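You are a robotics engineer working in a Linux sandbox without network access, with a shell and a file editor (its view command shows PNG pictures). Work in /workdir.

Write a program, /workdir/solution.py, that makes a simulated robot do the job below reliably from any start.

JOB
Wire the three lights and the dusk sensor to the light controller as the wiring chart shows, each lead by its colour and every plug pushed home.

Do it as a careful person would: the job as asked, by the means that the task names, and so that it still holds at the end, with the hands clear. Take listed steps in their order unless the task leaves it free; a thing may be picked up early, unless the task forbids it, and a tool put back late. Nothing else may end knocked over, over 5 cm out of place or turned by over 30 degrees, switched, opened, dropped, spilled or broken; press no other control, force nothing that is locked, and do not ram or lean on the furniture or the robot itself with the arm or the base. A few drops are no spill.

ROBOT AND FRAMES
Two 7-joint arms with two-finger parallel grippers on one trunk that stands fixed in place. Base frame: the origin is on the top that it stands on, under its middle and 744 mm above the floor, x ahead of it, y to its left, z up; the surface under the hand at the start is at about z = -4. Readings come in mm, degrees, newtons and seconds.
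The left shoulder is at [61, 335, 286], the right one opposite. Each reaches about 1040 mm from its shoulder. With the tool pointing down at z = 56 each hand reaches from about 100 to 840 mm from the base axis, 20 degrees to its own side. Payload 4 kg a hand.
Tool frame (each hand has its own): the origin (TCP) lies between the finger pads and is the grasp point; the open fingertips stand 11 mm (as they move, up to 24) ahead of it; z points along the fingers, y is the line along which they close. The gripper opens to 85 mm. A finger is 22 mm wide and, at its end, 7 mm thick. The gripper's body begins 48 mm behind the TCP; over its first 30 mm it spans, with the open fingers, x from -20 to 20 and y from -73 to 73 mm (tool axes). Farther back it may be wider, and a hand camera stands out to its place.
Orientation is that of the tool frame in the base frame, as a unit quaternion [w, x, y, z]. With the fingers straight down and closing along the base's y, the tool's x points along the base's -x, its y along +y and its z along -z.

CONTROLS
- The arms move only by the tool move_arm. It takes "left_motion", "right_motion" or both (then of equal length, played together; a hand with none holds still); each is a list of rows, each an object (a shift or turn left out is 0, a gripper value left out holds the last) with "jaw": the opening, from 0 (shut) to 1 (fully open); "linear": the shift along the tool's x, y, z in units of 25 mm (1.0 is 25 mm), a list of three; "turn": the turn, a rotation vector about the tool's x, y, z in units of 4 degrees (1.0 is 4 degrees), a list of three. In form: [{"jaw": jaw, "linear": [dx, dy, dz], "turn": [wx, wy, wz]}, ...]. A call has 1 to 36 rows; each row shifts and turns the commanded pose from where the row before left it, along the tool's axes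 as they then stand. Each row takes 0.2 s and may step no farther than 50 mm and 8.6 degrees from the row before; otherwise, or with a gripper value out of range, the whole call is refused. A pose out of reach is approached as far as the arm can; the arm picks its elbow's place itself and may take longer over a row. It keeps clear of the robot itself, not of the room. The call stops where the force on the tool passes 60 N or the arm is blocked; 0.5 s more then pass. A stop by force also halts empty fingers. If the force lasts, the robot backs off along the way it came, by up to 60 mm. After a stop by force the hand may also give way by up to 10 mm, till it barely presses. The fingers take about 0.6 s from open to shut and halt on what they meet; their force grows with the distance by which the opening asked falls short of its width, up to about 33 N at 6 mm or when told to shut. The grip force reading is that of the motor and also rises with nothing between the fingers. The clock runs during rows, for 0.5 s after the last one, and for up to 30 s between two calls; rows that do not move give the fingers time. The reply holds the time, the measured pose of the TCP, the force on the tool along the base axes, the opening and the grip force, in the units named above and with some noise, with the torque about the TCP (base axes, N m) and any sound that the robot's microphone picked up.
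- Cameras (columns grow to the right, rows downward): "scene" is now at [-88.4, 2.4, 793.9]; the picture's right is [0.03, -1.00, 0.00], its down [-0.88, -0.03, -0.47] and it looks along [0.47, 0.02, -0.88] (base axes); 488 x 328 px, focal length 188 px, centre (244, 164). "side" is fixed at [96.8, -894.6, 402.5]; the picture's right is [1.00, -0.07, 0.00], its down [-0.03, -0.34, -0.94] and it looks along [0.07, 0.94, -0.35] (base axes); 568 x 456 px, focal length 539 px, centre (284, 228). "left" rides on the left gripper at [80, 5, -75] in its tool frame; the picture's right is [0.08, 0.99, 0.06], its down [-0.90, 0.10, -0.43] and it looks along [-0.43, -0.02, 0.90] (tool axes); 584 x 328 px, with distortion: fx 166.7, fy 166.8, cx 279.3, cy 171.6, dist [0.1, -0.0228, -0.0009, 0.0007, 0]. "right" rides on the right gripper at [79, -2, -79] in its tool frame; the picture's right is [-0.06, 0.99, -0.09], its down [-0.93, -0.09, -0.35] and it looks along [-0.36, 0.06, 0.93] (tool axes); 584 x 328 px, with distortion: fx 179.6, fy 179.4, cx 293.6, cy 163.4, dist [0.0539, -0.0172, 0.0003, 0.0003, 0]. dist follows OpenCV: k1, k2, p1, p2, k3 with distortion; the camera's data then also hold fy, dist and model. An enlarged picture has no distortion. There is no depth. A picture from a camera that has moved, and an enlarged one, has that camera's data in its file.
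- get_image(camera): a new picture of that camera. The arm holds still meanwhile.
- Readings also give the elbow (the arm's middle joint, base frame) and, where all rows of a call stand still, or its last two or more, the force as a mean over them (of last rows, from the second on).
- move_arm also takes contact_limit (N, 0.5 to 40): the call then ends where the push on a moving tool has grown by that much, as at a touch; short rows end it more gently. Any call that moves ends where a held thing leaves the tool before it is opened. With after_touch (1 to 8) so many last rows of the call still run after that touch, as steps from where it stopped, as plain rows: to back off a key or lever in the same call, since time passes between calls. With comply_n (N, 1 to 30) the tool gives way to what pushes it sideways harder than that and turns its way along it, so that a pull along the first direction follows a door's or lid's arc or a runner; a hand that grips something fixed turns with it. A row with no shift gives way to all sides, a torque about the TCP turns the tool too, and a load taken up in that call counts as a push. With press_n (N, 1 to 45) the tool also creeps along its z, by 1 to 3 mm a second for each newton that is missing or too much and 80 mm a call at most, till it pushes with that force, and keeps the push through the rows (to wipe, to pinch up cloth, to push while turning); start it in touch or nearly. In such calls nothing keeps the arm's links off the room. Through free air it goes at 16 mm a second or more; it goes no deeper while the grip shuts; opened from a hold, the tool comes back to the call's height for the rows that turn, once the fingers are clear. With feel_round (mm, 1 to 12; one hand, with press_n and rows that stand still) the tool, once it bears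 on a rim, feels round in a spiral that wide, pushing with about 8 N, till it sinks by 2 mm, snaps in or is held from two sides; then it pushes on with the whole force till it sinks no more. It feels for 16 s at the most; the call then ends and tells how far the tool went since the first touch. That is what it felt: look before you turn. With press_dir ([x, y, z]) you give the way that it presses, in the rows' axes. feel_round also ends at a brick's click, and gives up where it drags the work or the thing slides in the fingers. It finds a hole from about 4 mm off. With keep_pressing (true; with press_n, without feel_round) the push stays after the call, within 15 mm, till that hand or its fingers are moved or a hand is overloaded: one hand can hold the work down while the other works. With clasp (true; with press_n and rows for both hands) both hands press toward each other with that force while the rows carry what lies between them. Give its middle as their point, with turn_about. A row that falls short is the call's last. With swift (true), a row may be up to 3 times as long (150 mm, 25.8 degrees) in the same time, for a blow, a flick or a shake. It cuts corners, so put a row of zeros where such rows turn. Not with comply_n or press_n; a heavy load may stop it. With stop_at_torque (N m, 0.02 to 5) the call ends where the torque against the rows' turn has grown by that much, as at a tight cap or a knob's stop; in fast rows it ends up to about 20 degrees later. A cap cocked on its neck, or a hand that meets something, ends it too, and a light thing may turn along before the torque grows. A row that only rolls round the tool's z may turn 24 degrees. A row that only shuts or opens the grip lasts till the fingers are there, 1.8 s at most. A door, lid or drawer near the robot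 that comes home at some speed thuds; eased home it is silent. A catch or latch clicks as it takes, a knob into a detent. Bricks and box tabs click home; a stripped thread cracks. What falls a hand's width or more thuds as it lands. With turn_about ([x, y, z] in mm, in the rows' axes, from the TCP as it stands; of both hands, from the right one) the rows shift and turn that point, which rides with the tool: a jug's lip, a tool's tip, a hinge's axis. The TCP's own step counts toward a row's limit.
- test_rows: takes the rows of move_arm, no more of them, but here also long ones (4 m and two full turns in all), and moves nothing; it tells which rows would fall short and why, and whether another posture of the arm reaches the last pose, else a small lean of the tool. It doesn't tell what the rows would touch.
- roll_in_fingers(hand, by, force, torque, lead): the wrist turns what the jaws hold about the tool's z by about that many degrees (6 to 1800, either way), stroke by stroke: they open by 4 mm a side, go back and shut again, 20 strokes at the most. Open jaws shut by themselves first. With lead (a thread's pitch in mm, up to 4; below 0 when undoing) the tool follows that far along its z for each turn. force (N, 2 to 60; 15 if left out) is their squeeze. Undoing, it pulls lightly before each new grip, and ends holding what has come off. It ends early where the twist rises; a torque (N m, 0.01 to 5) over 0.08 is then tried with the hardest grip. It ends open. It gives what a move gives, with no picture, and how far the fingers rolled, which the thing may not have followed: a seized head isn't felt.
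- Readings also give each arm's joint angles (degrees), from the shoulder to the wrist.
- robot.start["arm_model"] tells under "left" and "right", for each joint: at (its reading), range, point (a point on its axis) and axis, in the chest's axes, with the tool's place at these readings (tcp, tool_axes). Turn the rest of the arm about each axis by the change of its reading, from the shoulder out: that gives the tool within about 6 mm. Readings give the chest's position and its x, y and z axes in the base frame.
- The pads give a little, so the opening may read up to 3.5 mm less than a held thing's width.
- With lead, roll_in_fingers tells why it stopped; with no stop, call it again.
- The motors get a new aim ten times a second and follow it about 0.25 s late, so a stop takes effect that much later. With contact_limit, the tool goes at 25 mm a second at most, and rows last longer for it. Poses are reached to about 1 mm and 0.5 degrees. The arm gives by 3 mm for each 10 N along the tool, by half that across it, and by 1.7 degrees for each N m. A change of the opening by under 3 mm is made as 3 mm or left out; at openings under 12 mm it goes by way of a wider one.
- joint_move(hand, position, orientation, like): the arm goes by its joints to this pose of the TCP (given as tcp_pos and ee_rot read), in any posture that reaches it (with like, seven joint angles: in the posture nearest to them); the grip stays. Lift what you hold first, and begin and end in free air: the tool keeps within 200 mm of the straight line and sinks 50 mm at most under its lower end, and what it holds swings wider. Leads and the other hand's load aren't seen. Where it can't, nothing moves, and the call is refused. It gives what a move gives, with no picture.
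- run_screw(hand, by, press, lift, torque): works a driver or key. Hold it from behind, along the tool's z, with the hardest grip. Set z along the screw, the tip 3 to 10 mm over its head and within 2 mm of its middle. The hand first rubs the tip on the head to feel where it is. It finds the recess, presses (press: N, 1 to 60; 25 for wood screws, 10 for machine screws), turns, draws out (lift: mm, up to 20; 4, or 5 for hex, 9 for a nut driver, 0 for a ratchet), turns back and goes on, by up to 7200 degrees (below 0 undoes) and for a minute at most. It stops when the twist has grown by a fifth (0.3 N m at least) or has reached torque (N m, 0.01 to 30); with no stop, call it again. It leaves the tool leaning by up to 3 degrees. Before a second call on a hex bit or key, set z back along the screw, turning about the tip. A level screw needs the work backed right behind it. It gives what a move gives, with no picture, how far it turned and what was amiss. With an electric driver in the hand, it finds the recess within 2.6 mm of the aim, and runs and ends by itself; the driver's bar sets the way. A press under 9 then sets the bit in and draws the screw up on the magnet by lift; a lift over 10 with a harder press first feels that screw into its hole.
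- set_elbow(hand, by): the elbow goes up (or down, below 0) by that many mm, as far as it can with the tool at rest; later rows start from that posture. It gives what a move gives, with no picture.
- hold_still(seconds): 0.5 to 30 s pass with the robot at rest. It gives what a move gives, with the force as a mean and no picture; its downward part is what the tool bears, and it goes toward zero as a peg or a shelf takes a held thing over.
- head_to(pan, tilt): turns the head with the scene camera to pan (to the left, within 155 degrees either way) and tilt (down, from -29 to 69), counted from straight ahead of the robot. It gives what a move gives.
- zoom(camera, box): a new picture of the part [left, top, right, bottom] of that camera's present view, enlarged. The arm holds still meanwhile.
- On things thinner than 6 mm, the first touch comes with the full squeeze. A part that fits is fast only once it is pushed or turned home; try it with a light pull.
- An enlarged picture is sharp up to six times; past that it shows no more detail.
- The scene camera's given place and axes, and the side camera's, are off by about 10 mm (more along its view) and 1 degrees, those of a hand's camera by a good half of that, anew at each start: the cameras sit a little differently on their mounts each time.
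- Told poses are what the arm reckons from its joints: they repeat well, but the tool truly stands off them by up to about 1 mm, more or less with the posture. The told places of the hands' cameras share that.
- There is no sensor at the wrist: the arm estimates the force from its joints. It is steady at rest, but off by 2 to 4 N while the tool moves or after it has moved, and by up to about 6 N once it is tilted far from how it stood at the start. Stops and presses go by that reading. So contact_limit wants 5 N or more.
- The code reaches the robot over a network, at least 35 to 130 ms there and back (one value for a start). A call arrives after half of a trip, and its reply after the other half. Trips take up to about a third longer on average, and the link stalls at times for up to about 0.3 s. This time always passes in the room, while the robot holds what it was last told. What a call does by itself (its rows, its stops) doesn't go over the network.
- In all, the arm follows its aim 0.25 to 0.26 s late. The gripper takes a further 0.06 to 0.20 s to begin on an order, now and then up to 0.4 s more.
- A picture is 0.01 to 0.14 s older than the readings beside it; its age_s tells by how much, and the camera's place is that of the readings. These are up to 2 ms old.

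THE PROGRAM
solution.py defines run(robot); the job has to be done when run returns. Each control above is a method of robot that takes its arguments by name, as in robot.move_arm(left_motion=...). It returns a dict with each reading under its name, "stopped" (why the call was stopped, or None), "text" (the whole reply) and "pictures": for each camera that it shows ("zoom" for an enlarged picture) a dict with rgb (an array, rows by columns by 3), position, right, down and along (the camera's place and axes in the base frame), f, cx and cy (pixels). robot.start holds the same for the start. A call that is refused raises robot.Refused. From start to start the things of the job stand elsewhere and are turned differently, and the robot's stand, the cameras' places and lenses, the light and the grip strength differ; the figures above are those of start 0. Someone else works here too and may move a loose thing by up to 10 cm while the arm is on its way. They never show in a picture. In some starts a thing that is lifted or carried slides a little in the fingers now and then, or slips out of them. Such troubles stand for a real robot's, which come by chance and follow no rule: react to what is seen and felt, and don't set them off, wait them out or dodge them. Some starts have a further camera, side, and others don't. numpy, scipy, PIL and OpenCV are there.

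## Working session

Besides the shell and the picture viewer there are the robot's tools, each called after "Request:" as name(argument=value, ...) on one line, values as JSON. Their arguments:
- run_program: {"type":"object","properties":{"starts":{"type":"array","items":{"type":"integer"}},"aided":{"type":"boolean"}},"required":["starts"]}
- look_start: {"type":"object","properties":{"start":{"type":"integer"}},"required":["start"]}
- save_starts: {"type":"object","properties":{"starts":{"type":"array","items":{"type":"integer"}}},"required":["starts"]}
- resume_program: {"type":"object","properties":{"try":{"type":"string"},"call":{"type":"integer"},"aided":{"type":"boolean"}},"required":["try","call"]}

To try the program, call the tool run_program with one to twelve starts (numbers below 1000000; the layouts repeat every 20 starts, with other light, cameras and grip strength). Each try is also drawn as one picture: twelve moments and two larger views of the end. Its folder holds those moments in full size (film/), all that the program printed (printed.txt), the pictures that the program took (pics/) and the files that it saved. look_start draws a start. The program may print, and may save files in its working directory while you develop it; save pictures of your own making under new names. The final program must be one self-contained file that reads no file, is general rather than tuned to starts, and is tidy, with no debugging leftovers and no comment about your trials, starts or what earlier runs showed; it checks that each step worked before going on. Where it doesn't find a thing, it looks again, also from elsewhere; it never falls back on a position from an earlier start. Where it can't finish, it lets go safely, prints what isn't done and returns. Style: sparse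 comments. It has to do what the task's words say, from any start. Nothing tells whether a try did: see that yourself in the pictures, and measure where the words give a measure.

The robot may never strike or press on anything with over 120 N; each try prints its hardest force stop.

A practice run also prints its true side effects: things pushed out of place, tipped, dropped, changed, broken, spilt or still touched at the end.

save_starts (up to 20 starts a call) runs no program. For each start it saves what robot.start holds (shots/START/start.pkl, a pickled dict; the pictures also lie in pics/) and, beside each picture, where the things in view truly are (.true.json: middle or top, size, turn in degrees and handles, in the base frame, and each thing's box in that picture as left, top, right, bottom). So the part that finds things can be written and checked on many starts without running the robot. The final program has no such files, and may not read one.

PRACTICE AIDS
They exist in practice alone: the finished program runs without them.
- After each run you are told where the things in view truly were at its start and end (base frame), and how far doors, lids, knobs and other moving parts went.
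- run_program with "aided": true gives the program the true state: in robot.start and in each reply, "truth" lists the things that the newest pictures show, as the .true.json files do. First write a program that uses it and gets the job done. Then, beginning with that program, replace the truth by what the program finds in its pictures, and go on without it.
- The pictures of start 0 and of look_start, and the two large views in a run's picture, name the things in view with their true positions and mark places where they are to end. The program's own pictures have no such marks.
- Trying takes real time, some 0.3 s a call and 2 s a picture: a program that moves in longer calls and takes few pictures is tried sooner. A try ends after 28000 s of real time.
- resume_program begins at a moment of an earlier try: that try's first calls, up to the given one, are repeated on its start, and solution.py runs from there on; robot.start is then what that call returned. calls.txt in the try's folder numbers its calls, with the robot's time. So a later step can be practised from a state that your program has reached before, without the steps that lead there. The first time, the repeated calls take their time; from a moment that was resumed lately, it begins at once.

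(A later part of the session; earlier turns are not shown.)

```bash
cd /workdir && ls src dev | head -150 && wc -l src/*.py && cat src/j_job.py
```

```text
dev:
at.py
base.py
body.txt
brief.sh
build.py
dbg.py
exp.py
kin.py
lib.py
log.sh
m.png
m1.png
maps.sh
mont.py
rs.py
sc0.png
sc12.png
sc18.png
sc6.png
solution_034.py
src_028
src_031
src_032
src_034
sub.py
t1.py
t10.py
t11.py
t12.py
t13.py
t14.py
t15.py
t16.py
t2.py
t20.py
t21.py
t22.py
t23.py
t3.py
t30.py
t31.py
t32.py
t33.py
t34.py
t35.py
t36.py
t37.py
t38.py
t39.py
t4.py
t40.py
t41.py
t5.py
t50.py
t51.py
t6.py
t7.py
t8.py
t9.py
tools.py
x_hook.py
x_survey.py

src:
a_base.py
b_view.py
c_chart.py
d_sockets.py
e_leads.py
f_space.py
g_arm.py
h_site.py
i_plans.py
j_job.py
    98 src/a_base.py
   101 src/b_view.py
    99 src/c_chart.py
   157 src/d_sockets.py
   278 src/e_leads.py
   142 src/f_space.py
   376 src/g_arm.py
   148 src/h_site.py
   329 src/i_plans.py
   511 src/j_job.py
  2239 total
# ---------------------------------------------------------------- the job

class Job:
    """Looks at the table, makes the most promising move and looks again, until all is wired."""

    def __init__(self, site):
        self.site, self.rig, self.planner = site, site.rig, Planner(site)
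        self.efforts, self.drawn, self.idle, self.tidied = Counter(), None, 0, False

    def park(self):
        for arm in self.rig.arms.values():
            attempt(arm.park)

    def peer(self, point):
        """Brings a hand's camera to see a point that is hidden from the head, and gives its name."""
        post = min(self.rig.posts, key=lambda post: length(post - point))
        away = unit((point - post) * [1, 1, 0])
        point = point + away * max(75 - length((point - post)[:2]), 0)
        for arm in sorted(self.rig.arms.values(), key=lambda arm: length(arm.foot - point)):
            if attempt(arm.view_from, point[None], point + 260 * Z + 110 * away, Z):
                return arm.hand
        raise Trouble('no hand can look there')

    def photograph(self, table, camera, points, times):
        rig = self.rig
        eye, blinds = rig.eye(camera), rig.arms[camera].blinds() if camera in HANDS else rig.space(*HANDS)
        views = [rig.true(view) for view in rig.tiles(camera, eye.project(points[~blinds.hides(eye.position, points)]), times)]
        if not views:
            raise Trouble('the table is not in view')
        dbg_views(self, views, blinds)
        table.add(views, blinds, self.site.width)
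        for home in self.site.seated.values():
            sight = unit(home.middle - eye.position)
            table.plugs = [plug for plug in table.plugs
                           if plug.colour != home.colour or length(np.cross(sight, plug.middle - home.middle)) > 16]

    def search(self, table, spot):
        points = table.points(20)
        self.photograph(table, self.peer(spot + 15 * Z), points[length(points - spot) < 190], 2.2)

    def overview(self):
        self.park()
        table = TableMap(self.site.bench, 40, 430, 630)
        self.photograph(table, 'scene', table.points(20), 4)
        return table

    def covers(self, colour, run, table):
        """Where a run passes under the cords and plugs that are plugged in."""
        wired = [plug for plug in self.site.seated.values() if plug.colour != colour]
        covers = [table.underpasses(colour, run, {plug.colour for plug in wired})]
        for plug in wired:
            inward, left, _ = Frame(plug.middle, plug.pin).local(run).T
            covers.append(np.flatnonzero((inward[1:] > -60) & (left[1:] * left[:-1] < 0)))
        return np.concatenate(covers)

    def ends_of(self, colour, table):
        site = self.site
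        names = sorted(site.chart[colour], key=lambda name: (name not in site.seated, site.bench.local(site.sockets[name].origin)[1]))
        plugs = [site.seated[name] for name in names if name in site.seated]
        if len(plugs) == 2:
            run = table.loop(self.rig.posts, *plugs)
        else:
            plugs = (plugs + [plug for plug in table.plugs if plug.colour == colour])[:2]
            run = table.trace(colour, self.rig.posts, *[plug.tail for plug in plugs])
        bodies = [plug.at(np.linspace(0, -1.5, 8)[:, None] * X) for plug in plugs]
        run = np.vstack([*bodies[:1], run, *[body[::-1] for body in bodies[1:]]])
        if len(run) < 9:
            raise Trouble(f'the {colour} cord cannot be followed')
        if names[0] not in site.seated and (run[0] - run[-1]) @ site.bench.left > 0:
            names.reverse()
        return [End(colour, *names[::way], plug, run[::way], self.covers(colour, run[::way], table), site.wrap_length(run[::way]))
                for way, plug in zip((1, -1), plugs + [None, None])]

    def loose_ends(self, table):
        """The ends still to be plugged in; the hands look for hidden ones, and for hidden cord if no move was found."""
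        searched, empty = [], set(self.site.sockets) - set(self.site.seated)
        while True:
            ends, spots = [], []
            for colour in COLOURS:
                try:
                    if empty & set(self.site.chart[colour]):
                        ends += [end for end in self.ends_of(colour, table) if end.socket in empty]
                except Trouble as trouble:
                    print(trouble)
                    spots += [self.site.bench.at(-150, left) for left in (400, -400, 0)]
            spots = [end.run[0] + 30 * unit(end.run[0] - end.run[6]) for end in ends if not end.plug] + spots
            spots += [spot for end in ends if self.idle for spot in end.run[~table.read(table.seen, end.run)]]
            spots = [spot for spot in spots if all(length(spot - other) > 70 for other in searched)]
            if not spots or len(searched) == 4:
                self.park()
                table.plugs = [end.plug for end in ends if end.plug]
                dbg_state(self, table, ends)
                return ends
            searched.append(spots[0])
            attempt(self.search, table, spots[0])

    def touch_down(self, arm, depth):
        """Lowers the fingers till they touch, and gives the TCP's place there."""
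        if not arm.slide(arm.aim[0] - depth * Z, step=1, contact_limit=6):
            raise Trouble('the table was not felt')
        return arm.pose[0]

    def feel_table(self):
        table = self.overview()
        self.site.width = np.median([plug.width - 0.3 for plug in table.plugs] + [self.site.width])
        move = self.planner.touching(table)
        arm, bench = move.arm, self.site.bench
        arm.travel(move.postures[0], move.poses[0])
        try:
            arm.open_to(16)
            arm.ease(move.poses[1])
            height = self.touch_down(arm, 26)[2] - finger_reach(arm.gap)
        finally:
            arm.slide(*move.poses[0])
        dbg('table', height, 'width', self.site.width, [t['centre'][2] - t['size'][0] / 2 for t in _TRUTH.get('now', []) if 'plug' in t['name']])
        self.rig.table = bench.origin[2] = height
        self.site.furnish()

    def close_look(self, move, opening):
        """Hovers over the thing to be taken and maps the table round it."""
        arm = move.arm
        arm.travel(move.postures[0], move.poses[0])
        arm.open_to(opening)
        view = self.rig.true(self.rig.look(arm.hand, around(move.spot, 50)))
        table = TableMap(Frame(np.append(move.spot[:2], self.rig.table), X), 60, 60, 60)
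        table.add([view], arm.blinds(), self.site.width)
        return view, table

    def lower_onto(self, arm, pose):
        if self.planner.clearance(*pose) < 0:
            raise Trouble('there is no room for the fingers')
        arm.slide(pose[0] + 45 * Z, pose[1])
        if arm.slide(pose[0] + 20 * Z, contact_limit=8) or length(arm.pose[0] - arm.aim[0]) > 3:
            raise Trouble(f'the {arm.hand} hand does not get down there')

    def sight_plug(self, move):
        """The plug as seen from near by, and whether another cord lies where the fingers go."""
        colour = move.plug.colour
        view, table = self.close_look(move, self.site.width + 12)
        near = [plug for plug in table.plugs
                if plug.colour == colour and length(plug.middle - move.spot) < 25 and plug.pin @ move.plug.pin > 0.8]
        guess = replace(near[0] if near else move.plug, width=self.site.width)
        flat = guess.turn[2, 2] > 0.999 and table.elbow_room(colour, guess.at(np.linspace(-2, 1.5, 8)[:, None] * X)).min() > 9
        plug = measure_plug(view, guess, (1.5, 1.5, 0.5, 1, 1, 3, 0.5) if flat else (2, 2, 2, 6, 3, 3, 0.15))
        dbg_plug('hover', view, plug, move.plug)
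        if plug.score < 0.55 or filling(view, plug) < 0.6 or backwards(view, plug):
            raise Trouble(f'the {colour} plug does not lie as it seemed to')
        self.site.width = plug.width if flat and plug.score > 0.9 else self.site.width
        top = plug.at([(x, y, 0.5) for x in np.arange(-0.9, 1, 0.1) for y in (-0.35, 0, 0.35)]
                      + [(x, 0, 0.2) for x in np.arange(1, 1.5, 0.1)])
        flanks = plug.at(grid(-0.35 * Z, X, Y, np.linspace(-1, 0.8, 10), np.linspace(-1.1, 1.1, 12))).reshape(2, -1, 3)
        beside = sum(table.distance([other], flanks).min(1) < 2 for other in COLOURS if other != colour).max()
        dbg('  beside', beside, table.elbow_room(colour, view.on_plane(view.project(top), table.frame.origin)).min())
        if beside > 1 or beside and table.elbow_room(colour, view.on_plane(view.project(top), table.frame.origin)).min() < 0.5:
            raise Trouble(f'a cord lies over the {colour} plug')
        return plug, beside

    def edgewise(self, arm):
        """Whether the fingers hold a plug by two opposite edges."""
        return 1.36 < arm.gap / self.site.width < 1.47

    def take_plug(self, move):
        """Grips the plug, above any cord beside it, and gives the tool's pose in the plug's frame."""
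        arm, lean = move.arm, abs(move.grip[1][2, 1])
        plug, crowded = self.sight_plug(move)
        pitch = max(np.degrees(np.arcsin(-plug.pin[2])) - 10, 0)
        p, R = compose((plug.middle, spin(Z, heading(plug.pin)) @ spin(Y, pitch)), move.grip)
        opening = self.site.width + 7.5 + 14 * lean
        arm.open_to(opening)
        self.lower_onto(arm, (p, R))
        for lift in (max(self.rig.table + 4.5 + plug.width / 2 - plug.middle[2], 1),) if crowded else (0, 3.5):
            arm.open_to(opening)
            if arm.slide(p + lift * Z, step=2, contact_limit=6):
                arm.slide(arm.pose[0] + 1.5 * Z)
                if crowded:
                    raise Trouble(f'something lies against the {plug.colour} plug')
            if length(arm.pose[0] - p - lift * Z) > 4:
                break
            arm.open_to(0)
            dbg('  grip', lift, arm.gap, arm.force, arm.pose[0] - p)
            if -2 < arm.gap - self.site.width < 2.3 + 8 * lean or self.edgewise(arm):
                return compose(inverse(plug.pose), arm.pose)
        raise Trouble(f'the {plug.colour} plug was not gripped well')

    def sight_cord(self, move, colour):
        """The piece of cord to be taken; one that hangs over the table seems to lie aside until the hand is above it."""
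        for _ in range(3):
            table = self.close_look(move, 16)[1]
            cord = table.points(1)[table.cords[colour]]
            if not len(cord):
                break
            miss = cord[length(cord - move.spot).argmin()] - move.spot
            dbg('  cord off', miss)
            if length(miss) < 9:
                return cord[length(cord - move.spot - miss) < 14], table
            move = replace(move, poses=[(p + 0.8 * miss, R) for p, R in move.poses])
            if length(miss) > 40 or self.planner.clearance(*move.poses[0]) < 3:
                break
        raise Trouble(f'the {colour} cord is not where it was')

    def take_cord(self, move, colour):
        arm, (p, R) = move.arm, move.poses[1]
        cord, table = self.sight_cord(move, colour)
        if table.elbow_room(colour, cord).min() < 4.5:
            raise Trouble(f'another cord lies against the {colour} one')
        along = np.linalg.svd(cord - cord.mean(0))[2][0]
        swing = spin(Z, wrap(2 * (heading(along) - heading(R[:, 0]))) / 2)
        self.lower_onto(arm, (cord.mean(0) + swing @ (p - move.spot), swing @ R))
        arm.slide(arm.aim[0] - 14 * Z, step=3, contact_limit=6)
        arm.slide(self.touch_down(arm, 16) + 0.8 * Z)
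        arm.open_to(0)
        dbg('  cord grip', arm.gap, arm.force, arm.pose[0][2] - self.rig.table - 24)
        if not 0.2 < arm.gap < 6.5:
            raise Trouble(f'the {colour} cord was not gripped well')

    def sight_grip(self, arm, end, grip):
        """The tool's pose in the frame of the held plug, and the socket's hole, as the hand's camera sees them."""
        socket, roll = self.site.sockets[end.socket], spin(X, 45 * self.edgewise(arm))
        middle, turn = compose(arm.pose, inverse(squared(grip)))
        guess = Plug(end.colour, middle, turn @ roll, self.site.width)
        view = self.rig.true(self.rig.look(arm.hand, np.vstack([around(guess.middle, 32), around(socket.origin, 9)])))
        plug = measure_plug(view, guess, (0.6, 0.7, 0.6, 3, 1.2, 1, 0.15))
        dbg_plug('held', view, plug, guess)
        grip = compose(inverse((plug.middle, plug.turn @ roll.T)), arm.pose)
        if plug.score > 0.7:
            return grip, hole_near(view, socket)
        shaded = plug.score > 0.52 and length(plug.tail - guess.tail) < 3
        if shaded or self.rig.room.hides(view.position, guess.at([(-1.6, 0, 0), (0, -0.7, 0), (0, 0.7, 0), (1.2, 0, 0)])).any():
            return squared(grip), socket.origin
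        raise Trouble(f'the {end.colour} plug sits badly in the fingers')

    def push_home(self, arm, seat, inward, feel):
        """Pushes, giving way sideways, till the plug has snapped in and bears on the front; tells whether it does."""
        rig, calm = self.rig, arm.force
        snaps, limit, steps = rig.heard.count('snap'), 46, [(-9, 99)] * 3
        if (seat[0] - arm.pose[0]) @ inward > 10:
            arm.slide(seat[0] - 10 * inward, step=4, contact_limit=8)
        if feel:
            arm.rows([{}] * 3, press_n=15, press_dir=(inward @ seat[1]).tolist(), feel_round=4)
        for _ in range(24):
            force = arm.force - calm
            push, short, snapped = -force @ inward, (seat[0] - arm.pose[0]) @ inward, rig.heard.count('snap') > snaps
            dbg('  push', push, 'short', short, 'F', force + push * inward, 'turn', angle_between(seat[1], arm.pose[1]))
            limit = min(limit, push + 5) if snapped else limit
            entered, stalled = short < 0.6 * self.site.width, push < steps[-3][0] + 1.5 and short > steps[-3][1] - 0.7
            if push > (limit if entered else 14 + 8 * feel) or stalled or short < -5:
                break
            advance = np.clip(3.5 * (52 - push) / max(push - steps[-1][0], 1), 1, 3.5)
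            steps.append((push, short))
            aside = force + push * inward
            give = unit(aside) * np.clip(0.6 * (length(aside) - 1.5), 0, 3)
            if arm.slide(arm.aim[0] + advance * inward + give, seat[1] @ arm.pose[1].T @ arm.aim[1], step=2.5):
                break
        dbg('  pushed', push, 'short', short, 'snap', rig.heard.count('snap') - snaps, 'off', (arm.pose[0] - seat[0]) @ np.array([np.cross(Z, inward), Z]).T, 'strength', arm.strength(arm.q, inward))
        if entered:
            self.site.pushes.append(push - 4 if snapped else min(push + 8, 38))
        arm.slide(*arm.pose, step=8)
        return rig.heard.count('snap') > snaps and short < 4.5

    def take_boot(self, arm, home, grip):
        """Shifts the grip to the boot of a plug that stands in its socket; gives the pose in which the fingers bear on its shoulders."""
        p, R = grip
        corner = p + finger_reach(home.width) * R[:, 2] + 11 * R[:, 0] * np.sign(R[0, 0])
        p, R = compose(home.pose, (p - [corner[0] + home.width, 0, max(corner[2] + 1.5, 0)], R))
        if self.planner.clearance(p - 4 * home.pin, R) < 0:
            return None
        arm.open_to(home.width + 7)
        arm.slide(p - 4 * home.pin, R, contact_limit=8)
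        arm.open_to(0)
        dbg('  boot', arm.gap, arm.force, (arm.pose[0] - p) @ home.turn); dbg_fingers(arm, 'boot')
        return p, R

    def insert(self, end, move, grip):
        arm, inward = move.arm, self.site.sockets[end.socket].inward
        gate, turn = compose(move.poses[-1], inverse(move.grip))
        for feel in (False, True, True):
            arm.ease(compose((gate - 7 * turn[:, 2], turn), grip))
            with suppress(Refusal):
                for posture in arm.bracing(arm.q, arm.aim, inward, self.site.push + 4)[1:]:
                    dbg('  brace', arm.strength(arm.q, inward), arm.strength(posture, inward))
                    arm.hop(posture, arm.aim)
            grip, hole = self.sight_grip(arm, end, grip)
            home = Plug(end.colour, hole - self.site.width * inward, turn, self.site.width)
            seat = compose(home.pose, grip)
            if self.planner.clearance(*seat) < -1 or angle_between(grip[1], move.grip[1]) > 20:
                raise Trouble(f'the {end.colour} plug has slid too far in the fingers')
            arm.ease((seat[0] - 17 * inward, seat[1]))
            snapped = self.push_home(arm, seat, inward, feel)
            slipped = not snapped and (seat[0] - arm.pose[0]) @ inward < 1.5
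            if slipped:
                seat = self.take_boot(arm, home, grip) or seat
                snapped = self.push_home(arm, seat, inward, False)
            if snapped:
                self.site.seated[end.socket] = home
                return
            for _ in range(8):
                if (seat[0] - arm.pose[0]) @ inward < 14 + 4 * slipped:
                    arm.slide(arm.aim[0] - 7 * inward, step=4)
            if slipped:
                break
        raise Trouble(f'the {end.colour} plug does not go into {end.socket}')

    def set_down(self, move):
        """Takes a held plug back along its way to where there is room, and lowers it."""
        arm = move.arm
        reached = 1 + np.argmin([length(p - arm.pose[0]) + angle_between(R, arm.pose[1]) for p, R in move.poses[1:]])
        for k in range(reached - 1, 1, -1):
            p, R = move.poses[k]
            arm.slide(p, R)
            low = np.append(p[:2], move.poses[1][0][2] + 6)
            if self.planner.clearance(np.linspace(low, p, 5), R) > 22 or k == 2:
                arm.slide(low, contact_limit=6)
                return
            arm.steer(move.postures[k], move.poses[k - 1:1:-1])

    def let_go(self, arm):
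        """Opens the fingers and draws them off by the way that has most room."""
        arm.open_to(self.site.width + 11)
        p, R = arm.pose
        rise = self.rig.table + 100 - p[2]
        if rise > 5:
            upright = unit(Z - R[:, 1] * R[2, 1])
            ways = [np.linspace(p, p + max(rise, 30) * spin(R[:, 1], lean) @ upright, 6)[1:] for lean in (0, -15, 15, -30, 30)]
            way = max(ways, key=lambda way: min(self.planner.clearance(way, R), 8) + min(self.planner.clearance(way[-1], R), 25) / 5)
            arm.slide(way[-1], R, contact_limit=15)
        for twist in (30, 60, 90, -60, -90, -90, -90, 60, 120, -45, 45, 0):
            if not any(arm.get_clear() for _ in range(4) if arm.pose[0][2] < self.rig.table + 270):
                dbg_fingers(arm, 'free') if twist != 30 else 0
                return
            dbg_fingers(arm, 'caught')
            self.shake_off(arm, twist)
        raise Tangle(f'a lead has caught on the {arm.hand} hand')

    def shake_off(self, arm, twist):
        """Gives slack to a loop that has caught on the fingers, and turns them out of it."""
        p, R = arm.pose
        dbg('shake', p, arm.force, twist)
        toward = unit(unit(arm.force) - 0.2 * Z)
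        ways = [far * toward * [1, 1, sink] for far, sink in [(160, 1), (120, 1), (80, 1), (100, 0), (40, 1), (50, 0)]]
        for share, way, veer in itertools.product((1, 0.5, 0), ways, (0, -35, 35)):
            low, turns = p + spin(Z, veer) @ way, R @ spin(Z, np.linspace(0, share * twist, 6))
            low[2] = max(low[2], self.rig.table + 45)
            poses = [(place, R) for place in np.linspace(p, low, 6)] + [(low, turn) for turn in turns]
            if self.planner.clearance(*map(np.array, zip(*poses))) > 12 and (not share or arm.gets_through(poses)):
                dbg('  slack', share, way, veer)
                arm.slide(low, contact_limit=12)
                arm.open_to(48)
                arm.slide(arm.aim[0], turns[-1], contact_limit=9)
                arm.open_to(self.site.width)
                return

    def plug_in(self, end, move):
        self.planner.shunned.append(move.spot)
        grip = self.take_plug(move)
        if not self.efforts[end.socket]:
            self.planner.shunned.pop()
        try:
            move.arm.follow(move.poses[2:], move.postures[2:-1])
            self.insert(end, move, grip)
        except Trouble:
            if move.arm.gap > 2:
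                attempt(self.set_down, move)
            raise
        self.planner.shunned.clear()
        print(f'{end.colour} is in {end.socket}')

    def draw_out(self, end, move):
        self.planner.shunned.append(move.spot)
        if move.plug:
            self.take_plug(move)
        else:
            self.take_cord(move, end.colour)
        self.drawn = end.socket
        move.arm.follow(move.poses[2:-1], move.postures[2:-2])
        self.planner.shunned.pop()
        move.arm.slide(move.poses[-2][0] - 6 * Z, move.poses[-2][1], step=4, contact_limit=7)

    def precedence(self, end, ends, table):
        """A lead that is begun comes first, then one that needs room, lies on top and buries no plug; of its ends, the one that pulls."""
        site = self.site
        names, others = site.chart[end.colour], [other for other in ends if other.colour != end.colour]
        buried = 0
        for other in others:
            plug, far, home = np.array([site.sockets[name].local(np.array([*other.run[[0, -1]], site.sockets[other.socket].origin]))
                                        for name in names]).transpose(1, 2, 0)
            buried += ((plug[0] > -130) & (np.abs(plug[1]) < 65) | (plug[1] * far[1] < 0) & (plug[1] * home[1] < 0)).any()
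        covered = len(table.underpasses(end.colour, end.run, {other.colour for other in others}))
        lead = (6 * (end.partner in site.seated or self.drawn in names) + 3 * (end.wrapped > 0) - buried - min(covered, 2)
                - 0.7 * sum(self.efforts[name] for name in names))
        pull = length(site.sockets[end.socket].origin - end.run[-1]) - length(end.run[0] - end.run[-1])
        dbg('  rank', end.colour, end.socket, buried, covered, lead, pull)
        return lead, end.colour, (-pull if end.wrapped else pull) + 150 * (end.socket == self.drawn)

    def next_move(self, end, table):
        """What to do about an end: the step and its move, which is None if there is none."""
        planner, efforts = self.planner, self.efforts[end.socket]
        whim = 30 * min(efforts, 4)
        planner.avoid(plug for plug in table.plugs if plug is not end.plug)
        direct = end.plug and not end.wrapped and not planner.setbacks(end.plug.middle) and planner.plugging(end, whim)
        dbg('  snag', end.socket, end.snag(0, self.site.sockets[end.socket].at(-35)), bool(direct))
        if direct and end.snag(0, self.site.sockets[end.socket].at(-35)) < 40 + 15 * efforts ** 2:
            return self.plug_in, direct
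        planner.avoid(plug for plug in table.plugs if plug.colour != end.colour)
        draw = planner.drawing(end, table, whim)
        return (self.draw_out, draw) if draw else (self.plug_in, direct)

    def moves(self, table):
        """Yields ends with their steps and moves, best first; the last resort is to take a wired lead off a loose plug."""
        ends = self.loose_ends(table)
        for end in sorted(ends, key=lambda end: self.precedence(end, ends, table), reverse=True):
            yield end, *self.next_move(end, table)
        self.planner.shunned.clear()
        for end, colour in itertools.product(ends if self.idle else [], COLOURS):
            if set(self.site.chart[colour]) <= set(self.site.seated) and table.distance([colour], end.run[:8]).min() < 14:
                cover = self.ends_of(colour, table)[0]
                yield cover, self.draw_out, self.planner.clearing(cover, table, end.run[:8], 60)

    def advance(self):
        """Makes one move."""
        for end, step, move in self.moves(self.overview()):
            dbg('try', end.colour, end.socket, 'plug' if step == self.plug_in else 'draw', dbg_move(move))
            if move:
                attempt(step, end, move)
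                self.efforts[end.socket] += end.socket not in self.site.seated
                self.let_go(move.arm)
                self.site.furnish()
                return
        raise Trouble('no move was found')

    def looks_home(self, home, camera):
        view = self.rig.true(self.rig.look(camera, around(home.middle, 45)))
        plug = measure_plug(view, home, (1.5, 0.7, 0.2, 2, 0.5, 0.5, 0.2))
        dbg_plug('seat', view, plug, home)
        return plug.score > 0.4 and filling(view, plug) > 0.5 and (home.middle - plug.middle) @ home.pin < 3.5

    def check_seat(self, name):
        """Looks whether a plug is still home in its socket, from near by if the head leaves a doubt."""
        rig, home = self.rig, self.site.seated[name]
        hidden = rig.space(*HANDS).hides(rig.eye('scene').position, np.array([home.middle, home.tail]) + 13 * Z).any()
        if (hidden or not self.looks_home(home, 'scene')) and not self.looks_home(home, self.peer(home.middle + 13 * Z)):
            del self.site.seated[name]
            self.site.furnish()
            raise Trouble(f'the plug in {name} is not home')

    def strays(self, table):
        """The wired leads that lie against the robot's stand."""
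        stand, searched, strays = self.rig.stand, [], []
        for colour in COLOURS:
            run = self.ends_of(colour, table)[0].run
            room = stand.distance(run)
            for spot in sorted(run[(room < 25) | (room < 70) & ~table.read(table.seen, run)], key=stand.distance):
                if all(length(spot - other) > 110 for other in searched):
                    searched.append(spot)
                    attempt(self.search, table, spot)
            end = self.ends_of(colour, table)[0]
            dbg('  stray', colour, stand.distance(run).min(), stand.distance(end.run).min())
            if (stand.distance(end.run) + np.minimum(table.exposure(end.run), 8)).min() < 16:
                strays.append(end)
        self.park()
        dbg_map(table, [], [self.ends_of(colour, table)[0].run for colour in COLOURS])
        return strays

    def tidy(self):
        """Lays the wired leads clear of the robot."""
        for tries in range(8):
            table = self.overview()
            strays = self.strays(table)
            if not strays:
                return
            points, table.plugs = table.points(8), []
            rims = points[np.abs(self.rig.stand.distance(points) - 5) < 4]
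            self.planner.avoid([])
            end = strays[tries % len(strays)]
            if move := self.planner.clearing(end, table, rims, 15 * tries):
                attempt(self.draw_out, end, move)
                self.let_go(move.arm)
        raise Trouble('the leads could not all be laid well clear of the robot')

    def wire(self):
        seated = self.site.seated
        if not any(attempt(self.feel_table) for _ in range(3)):
            raise Trouble("the table's height is not known")
        for _ in range(70):
            self.rig.heard = ''
            self.idle = 0 if attempt(self.advance) else self.idle + 1
            if len(seated) == 8:
                self.tidied = attempt(self.tidy)
            if len(seated) == 8 or 'pop' in self.rig.heard:
                for name in list(seated):
                    self.park()
                    attempt(self.check_seat, name)
            if len(seated) == 8 or self.idle == 4:
                return


def run(robot):
    site = Site(Rig(robot))
    job = Job(site)
    try:
        if attempt(site.survey) or attempt(site.survey):
            attempt(job.wire)
        job.park()
    except Tangle as tangle:
        job.tidied = False
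        print(tangle)
    missing = [name for name in LETTERS + DEVICES if name not in site.seated]
    if missing:
        print('not done: no plug in', ', '.join(missing))
    else:
        print('done: all eight plugs are home' if job.tidied else 'not done: a lead may still touch the robot')
    dbg_end(site)
```

```bash
cd /workdir && cat src/g_arm.py
```

```text
# ---------------------------------------------------------------- moving and looking

def pose_between(start, end, share):
    turn = Rotation.from_matrix(start[1].T @ end[1]).as_rotvec()
    return start[0] + share * (end[0] - start[0]), start[1] @ Rotation.from_rotvec(share * turn).as_matrix()


def angle_between(R0, R1):
    return np.degrees(Rotation.from_matrix(R0.T @ R1).magnitude())


def joint_line(start, end):
    return np.linspace(start, end, 3 + int(np.abs(end - start).max() / 1.5))


class Rig:
    """The robot, its latest readings and what is known of the room."""

    def __init__(self, robot):
        self.robot, self.state = robot, robot.start
        self.errors = {camera: np.zeros(6) for camera in CAMERAS}
        self.head = View.of('scene', robot.start['pictures']['scene'])
        self.arms = {hand: Arm(self, hand) for hand in HANDS}
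        self.posts = np.array([arm.foot for arm in self.arms.values()] + [np.zeros(3)])
        self.stand = robot_stand(self.posts[:2])
        self.room = self.stand
        self.table = -4.0
        self.heard = ''

    def call(self, control, **arguments):
        try:
            reply = getattr(self.robot, control)(**arguments)
        except self.robot.Refused as refusal:
            raise Refusal(f'{control} was refused: {refusal}') from None
        if 'left_tcp_pos' in reply:
            self.state = reply
        self.heard += ''.join(line for line in reply['text'].splitlines() if 'heard' in line)
        dbg_call(control, arguments, reply)
        return reply

    def space(self, *hands):
        """The room with the named arms standing in it."""
        return self.room.plus(*[self.arms[hand].balls() for hand in hands])

    def hand_clearance(self, p, R, gap, space):
        balls = hand_balls(p, R, gap)
        bulky = balls[..., 3] > 10
        return np.minimum(space.clearance(balls), np.where(bulky, balls[..., 2] - balls[..., 3] - self.table - 12, 99).min(-1))

    def true(self, view):
        return view.corrected(self.errors[view.camera])

    def eye(self, camera):
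        """The camera as it stands now, without a new picture."""
        return self.true(self.arms[camera].camera.moved(*self.arms[camera].pose) if camera in HANDS else self.head)

    def enlarge(self, camera, middle, times):
        size = self.eye(camera).size
        half = size / np.clip(times, 1.1, 6) / 2
        middle = np.clip(middle, half, size - half)
        reply = self.call('zoom', camera=camera, box=np.append(middle - half, middle + half).round(2).tolist())
        return View.of(camera, reply['pictures']['zoom'])

    def look(self, camera, points):
        """A picture, with the camera's data as told, that is enlarged to just hold the points."""
        eye = self.eye(camera)
        pixels = eye.project(points)
        return self.enlarge(camera, (pixels.min(0) + pixels.max(0)) / 2, (eye.size / np.ptp(pixels, axis=0)).min())

    def tiles(self, camera, pixels, times):
        """Overlapping enlarged pictures that cover the pixels."""
        size = self.eye(camera).size
        step = 0.85 * size / times
        pixels = pixels[((pixels > 0) & (pixels < size)).all(1)]
        views = []
        while len(pixels):
            band = pixels[pixels[:, 1] <= pixels[:, 1].min() + step[1]]
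            corner = band.min(0)
            views.append(self.enlarge(camera, corner + step / 2, times))
            pixels = pixels[(pixels > corner + step).any(1)]
        return views

    def turn_head(self, target):
        ray = unit(target - self.head.position)
        self.call('head_to', pan=float(heading(ray)), tilt=float(min(np.degrees(np.arcsin(-ray[2])), 68.5)))
        self.head = View.of('scene', self.call('get_image', camera='scene')['pictures']['scene'])


class Arm:
    """Plans and makes one arm's moves."""

    def __init__(self, rig, hand):
        self.rig, self.hand = rig, hand
        self.other = HANDS[1 - HANDS.index(hand)]
        self.kin = Kinematics(rig.state['arm_model'][hand], np.array(rig.state['chest position']))
        self.foot = self.kin.points[0] * [1, 1, 0]
        self.trail, self.random = [], np.random.default_rng(0)
        self.aim = self.pose
        self.camera = View.of(hand, rig.state['pictures'][hand]).moved(*inverse(self.pose))

    def reading(self, name):
        return np.array(self.rig.state[f'{self.hand}_{name}'], float)

    @property
    def q(self):
        return self.reading('joint angles')

    @property
    def gap(self):
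        return float(self.reading('finger_gap'))

    @property
    def force(self):
        return self.reading('contact_force')

    @property
    def pose(self):
        return self.reading('tcp_pos'), Rotation.from_quat(np.roll(self.reading('ee_rot'), -1)).as_matrix()

    def balls(self):
        return np.vstack([*link_balls(self.kin.chain(self.q)[0]), hand_balls(*self.pose, self.gap)])

    def blinds(self):
        """What may stand in the way of this hand's camera."""
        p, R = self.pose
        fingers = gripper_balls(self.gap)
        return self.rig.space(self.other).plus(np.column_stack([p + fingers[:, :3] @ R.T, fingers[:, 3] + 4]),
                                               *link_balls(self.kin.chain(self.q)[0]))

    def link_clearance(self, q, hand, space):
        """The links' distance from obstacles, from the table and from the balls of their own hand."""
        upper, fore = link_balls(self.kin.chain(q)[0])
        links = np.concatenate([upper[..., 3:, :], fore], -2)
        upper, hand = upper[..., None, :], hand[..., None, :, :]
        folded = (length(upper[..., :3] - hand[..., :3]) - upper[..., 3] - hand[..., 3]).min((-2, -1))
        return np.min([space.clearance(links), (links[..., 2] - links[..., 3]).min(-1) - 40, folded - 14], 0)

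    def leeway(self, q, space):
        """The room that postures have when they are passed through at speed."""
        hand = hand_balls(*self.kin.pose(q), self.gap)
        height = (hand[..., 2] - hand[..., 3]).min(-1) - self.rig.table - 50
        return np.min([space.clearance(hand), self.link_clearance(q, hand, space), height], 0)

    def strain(self, q):
        """How awkward postures are: near a limit, with a straight wrist, twisted, or with the elbow low."""
        bends = np.abs(np.moveaxis(q, -1, 0))
        excess = [2 * (20 - self.kin.slack(q)), 2 * (22 - bends[5]), 1.5 * (bends[2] - 75), 0.7 * (bends[4] - 110)]
        return np.maximum(excess, 0).sum(0) + (710 - self.kin.chain(q)[0][..., 3, 2]) ** 2 / 1600

    def strength(self, q, way):
        """The hardest push along a direction that the joints keep up in these postures."""
        points, turns = self.kin.chain(q)
        levers = (apply(turns, self.kin.axes) * np.cross(points[..., 7:, :] - points[..., :7, :], way)).sum(-1)
        return 1000 / (np.abs(levers) / JOINT_TORQUES).max(-1)

    def bracing(self, start, pose, way, force):
        """Postures that swing the elbow round, with the tool at rest, to where the arm can push about this hard."""
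        q = self.kin.postures(*pose, 0.25, 8)
        q = np.vstack([start, q[np.abs(q - start).max(1) < 90]])
        free = self.link_clearance(q, hand_balls(*pose, 30), self.rig.space(self.other)) > 12
        jumps = cdist(q, q, 'chebyshev')
        far, before = dijkstra((jumps + 5) * (jumps < 13) * free, indices=0, return_predecessors=True)
        return q[way_back(before, np.argmax(np.minimum(self.strength(q, way), force) - far / 25))[::-1]]

    def thread(self, poses):
        """Cost and postures of the easiest way through close poses without a jump."""
        space = self.rig.space(self.other)
        cost, ways = np.zeros(1), self.q[None, None]
        for k, pose in enumerate(poses):
            q = self.kin.postures(*pose, 4, 7)
            jump = cdist(q, ways[:, -1], 'chebyshev')
            total = cost + (np.where(jump < 32, jump ** 2 / 150, np.inf) if k else jump / 15)
            q, total = (part[np.isfinite(total.min(1))] for part in (q, total))
            if not len(q) or (room := self.link_clearance(q, hand_balls(*pose, 30), space)).max() <= 4:
                return np.inf, None
            cost = (total.min(1) + 2 * (self.strain(q) + 2 * np.maximum(35 - room, 0)) / len(poses))[room > 4]
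            ways = np.concatenate([ways[total.argmin(1)], q[:, None]], 1)[room > 4]
        return cost.min(), ways[cost.argmin(), 1:]

    def above(self, q):
        """Postures that raise the tool step by step from a posture."""
        p, R = self.kin.pose(q)
        steps = [q]
        for rise in (50, 110, 180, 260, 340):
            options = self.kin.postures(p + rise * Z, R)
            if len(options):
                steps.append(options[np.argmin(length(options - steps[-1]) + self.strain(options))])
        return np.array(steps)[1:]

    def route(self, goal, margin):
        """Postures from here to the goal whose straight joins are free, or None."""
        space, start, random = self.rig.space(self.other), self.q, self.random
        ends = np.array([start, goal])
        tight = self.leeway(ends, space)

        def passable(a, b):
            line = joint_line(a, b)
            wanted = (np.minimum(tight - 4, 12) + 1.5 * cdist(line, ends, 'chebyshev')).min(1)
            return (self.leeway(line, space) > np.minimum(wanted, margin)).all()

        if passable(start, goal):
            return [goal]
        vias = start + random.choice([0, 0.25, 0.5, 0.75, 1], (300, 1)) * (goal - start)
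        vias[:, [1, 3]] = random.uniform([-25, 45], [35, 125], (300, 2))
        vias += random.normal(0, 1, vias.shape) * random.uniform(0, 40, (300, 1)) * [1, 0, 1, 0, 1, 1, 1]
        vias = np.vstack([*self.trail[-8:], self.above(start), self.above(goal), vias[self.kin.slack(vias) > 8]])
        nodes = np.vstack([start, goal, vias[self.leeway(vias, space) > margin + 2][:140]])
        places = self.kin.pose(nodes)[0]
        cost = cdist(nodes, nodes, 'chebyshev') + 0.3 * cdist(nodes, nodes) + 0.1 * cdist(places, places) + 20
        sound = set()
        for _ in range(250):
            path = way_back(dijkstra(cost, indices=1, return_predecessors=True)[1], 0)
            if path[-1] != 1:
                break
            for a, b in zip(path, path[1:]):
                if (a, b) not in sound and not passable(nodes[a], nodes[b]):
                    alike = np.outer(*np.exp(-cdist(nodes[[a, b]], nodes) / 60))
                    cost += 30 * (alike + alike.T)
                    cost[a, b] = cost[b, a] = np.inf
                    break
                sound.add((a, b))
            else:
                return list(nodes[path[1:]])
        return None

    def hop(self, q, pose=None):
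        p, R = pose or self.kin.pose(q)
        reply = self.rig.call('joint_move', hand=self.hand, position=p.tolist(), like=q.tolist(),
                              orientation=np.roll(Rotation.from_matrix(R).as_quat(), 1).tolist())
        dbg_hop(self, q, p)
        self.aim = self.pose if reply['stopped'] else (p, R)
        if reply['stopped']:
            raise Trouble(f'the {self.hand} arm was stopped: {reply["stopped"]}')

    def join(self, start, end, pose=None):
        """Goes straight from one posture to another, in pieces that the robot accepts and does not bend."""
        p = self.kin.pose(joint_line(start, end))[0]
        if len(p) < 13:
            return self.hop(end, pose)
        if length(p - np.linspace(p[0], p[-1], len(p))).max() < 140 and p[:, 2].min() > min(p[0, 2], p[-1, 2]) - 30:
            with suppress(Refusal):
                return self.hop(end, pose)
            dbg('  refused', start, end)
        self.join(start, (start + end) / 2)
        return self.join((start + end) / 2, end, pose)

    def get_clear(self):
        """Slides the hand up and out of a tight place; tells whether something held it back."""
        space, (p, R) = self.rig.space(self.other), self.pose
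        steps = 70 * np.vstack([Z, *[spin(Z, np.arange(0, 360, 45)) @ spin(X, slant) @ Z for slant in (35, 65)]])
        room = np.minimum(self.rig.hand_clearance(np.linspace(p + 0 * steps, p + steps, 8), R, self.gap, space), 40)
        for k in np.argsort(-room.mean(0) - steps[:, 2] / 10):
            if room[:, k].min() >= min(room[0, k], 5) and self.kin.spans(p + steps[k], R):
                return bool(self.slide(p + steps[k], R, contact_limit=9))
        return False

    def travel(self, goal, pose=None):
        """Goes through free air to a posture."""
        if np.abs(goal - self.q).max() < 5 and pose is None:
            return
        for _ in range(2):
            if self.leeway(self.q, self.rig.space(self.other)) < 12:
                self.get_clear()
        way = next(filter(None, (self.route(goal, margin) for margin in (25, 18, 10, 10, 10))), None)
        if not way:
            raise Trouble(f'the {self.hand} arm finds no free way')
        stops = [self.q] + way
        self.trail += stops
        for start, end in zip(stops, stops[1:-1]):
            self.join(start, end)
        self.join(stops[-2], goal, pose)

    def park(self):
        """Folds the arm up over its own foot, out of the way and out of the head camera's view."""
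        signs = self.kin.signs
        shapes = [(swing, -15 * np.cos(np.radians(twist)), twist, 60, 0, 95, 0)
                  for swing in range(-160, 161, 20) for twist in (-60, 0, 60)]
        q = np.array(shapes) * signs
        q[:, [1, 3, 5]] *= signs[3]
        q[:, 6] = np.clip(self.q[6], -120, 120)
        q = q[self.leeway(q, self.rig.space(self.other)) > 15]
        if not len(q):
            raise Trouble(f'the {self.hand} arm has no room to stand back')
        wanted = self.foot * [1, 1.35, 0] + [230, 0, 0]
        cost = np.abs(q - self.q).max(1) + length((self.kin.pose(q)[0] - wanted)[:, :2]) / 2 + np.abs(q[:, 2]) / 2
        self.travel(q[cost.argmin()])

    def rows(self, rows, **options):
        reply = self.rig.call('move_arm', **{f'{self.hand}_motion': rows}, **options)
        if reply['stopped'] or 'press_n' in options:
            self.aim = self.pose
        return reply['stopped']

    def slide(self, p, R=None, step=20, **options):
        """Moves the tool in a straight line; tells why it stopped early, if it did."""
        start = self.aim
        end = self.aim = p, start[1] if R is None else R
        count = int(np.clip(np.ceil(max(length(p - start[0]) / step, angle_between(start[1], end[1]) / 6)), 1, 36))
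        turn = Rotation.from_matrix(start[1].T @ end[1]).as_rotvec(degrees=True) / count / 4
        shift = (p - start[0]) / count / 25
        return self.rows([{'linear': (shift @ pose_between(start, end, k / count)[1]).tolist(), 'turn': turn.tolist()}
                          for k in range(count)], **options)

    def ease(self, pose):
        """Slides to a pose, ready to stop at a touch."""
        if stopped := self.slide(*pose, contact_limit=13):
            raise Trouble(f'the {self.hand} hand was stopped: {stopped}')
        dbg_ease(self, pose, None)
        if length(self.force) > 17 or length(self.pose[0] - pose[0]) > 12 or angle_between(self.pose[1], pose[1]) > 6:
            self.aim = self.pose
            raise Trouble(f'the {self.hand} hand is held back')

    def gets_through(self, poses):
        """Whether the arm, picking its own postures, is likely to pass these poses freely."""
        q, space = self.q, self.rig.space(self.other)
        for pose in poses:
            options = self.kin.postures(*pose, 2, -30)
            if not len(options) or length(options - q).min() > 55:
                return False
            q = options[length(options - q).argmin()]
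            if self.kin.slack(q) < 8 or self.link_clearance(q, hand_balls(*pose, 30), space) < 25:
                return False
        return True

    def steer(self, posture, ahead):
        """Goes back to the planned posture, with the tool at rest, where that matters for the poses ahead."""
        if 7 < np.abs(self.q - posture).max() < 70 and not self.gets_through(ahead):
            dbg('  resync', self.q, posture)
            with suppress(Refusal):
                self.hop(posture, self.aim)

    def follow(self, poses, postures):
        """Carries what the fingers hold through poses."""
        least = 0.6 * self.gap - 0.8
        for k, (pose, posture) in enumerate(zip(poses, postures)):
            self.ease(pose)
            if self.gap < least:
                raise Trouble('the lead slipped out of the fingers')
            self.steer(posture, poses[k + 1:])

    def open_to(self, gap):
        if abs(gap - self.gap) > 2:
            self.rows([{'jaw': float(gap / 85)}, {}])

    def view_from(self, points, wanted, facing):
        """Brings the hand's camera near the wanted place, with points of a surface in plain sight."""
        target = points.mean(0)
        space, distance = self.rig.space(self.other), length(wanted - target)
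        places = wanted + self.random.normal(0, distance / 3, (150, 3)) * np.linspace(0, 1, 150)[:, None]
        places = places[(unit(places - target) @ facing > 0.4) & (length(places - target) > 125)]
        sight = unit([-0.14, 0, 1])
        in_tool = np.array([np.cross(Y, sight), Y, sight])
        options = []
        for place in sorted(places, key=lambda place: length(place - wanted)):
            if len(options) > 40:
                break
            if space.hides(place, points).any():
                continue
            ahead = unit(target - place)
            side = unit(np.cross(ahead, [0.01, 0, 1]))
            turns = spin(ahead, np.arange(0, 360, 30)) @ np.array([np.cross(side, ahead), side, ahead]).T @ in_tool
            for R in turns:
                p = place - R @ self.camera.position
                q = self.kin.postures(p, R, 10, 8) if self.rig.hand_clearance(p, R, self.gap, space) > 15 else []
                if len(q) and len(q := q[(self.leeway(q, space) > 18) & (self.strain(q) < 40)]):
                    cost = (np.abs(q - self.q).max(1) / 2 + 2 * self.strain(q) + 200 * length(place - wanted) / distance
                            - 2 * np.minimum(self.leeway(q, self.rig.stand), 50))
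                    options.append((cost.min(), q[cost.argmin()]))
        for _, q in sorted(options, key=lambda option: option[0])[:3]:
            try:
                return self.travel(q)
            except Trouble as trouble:
                print(trouble)
        raise Trouble(f'the {self.hand} hand finds no place to look from')
```

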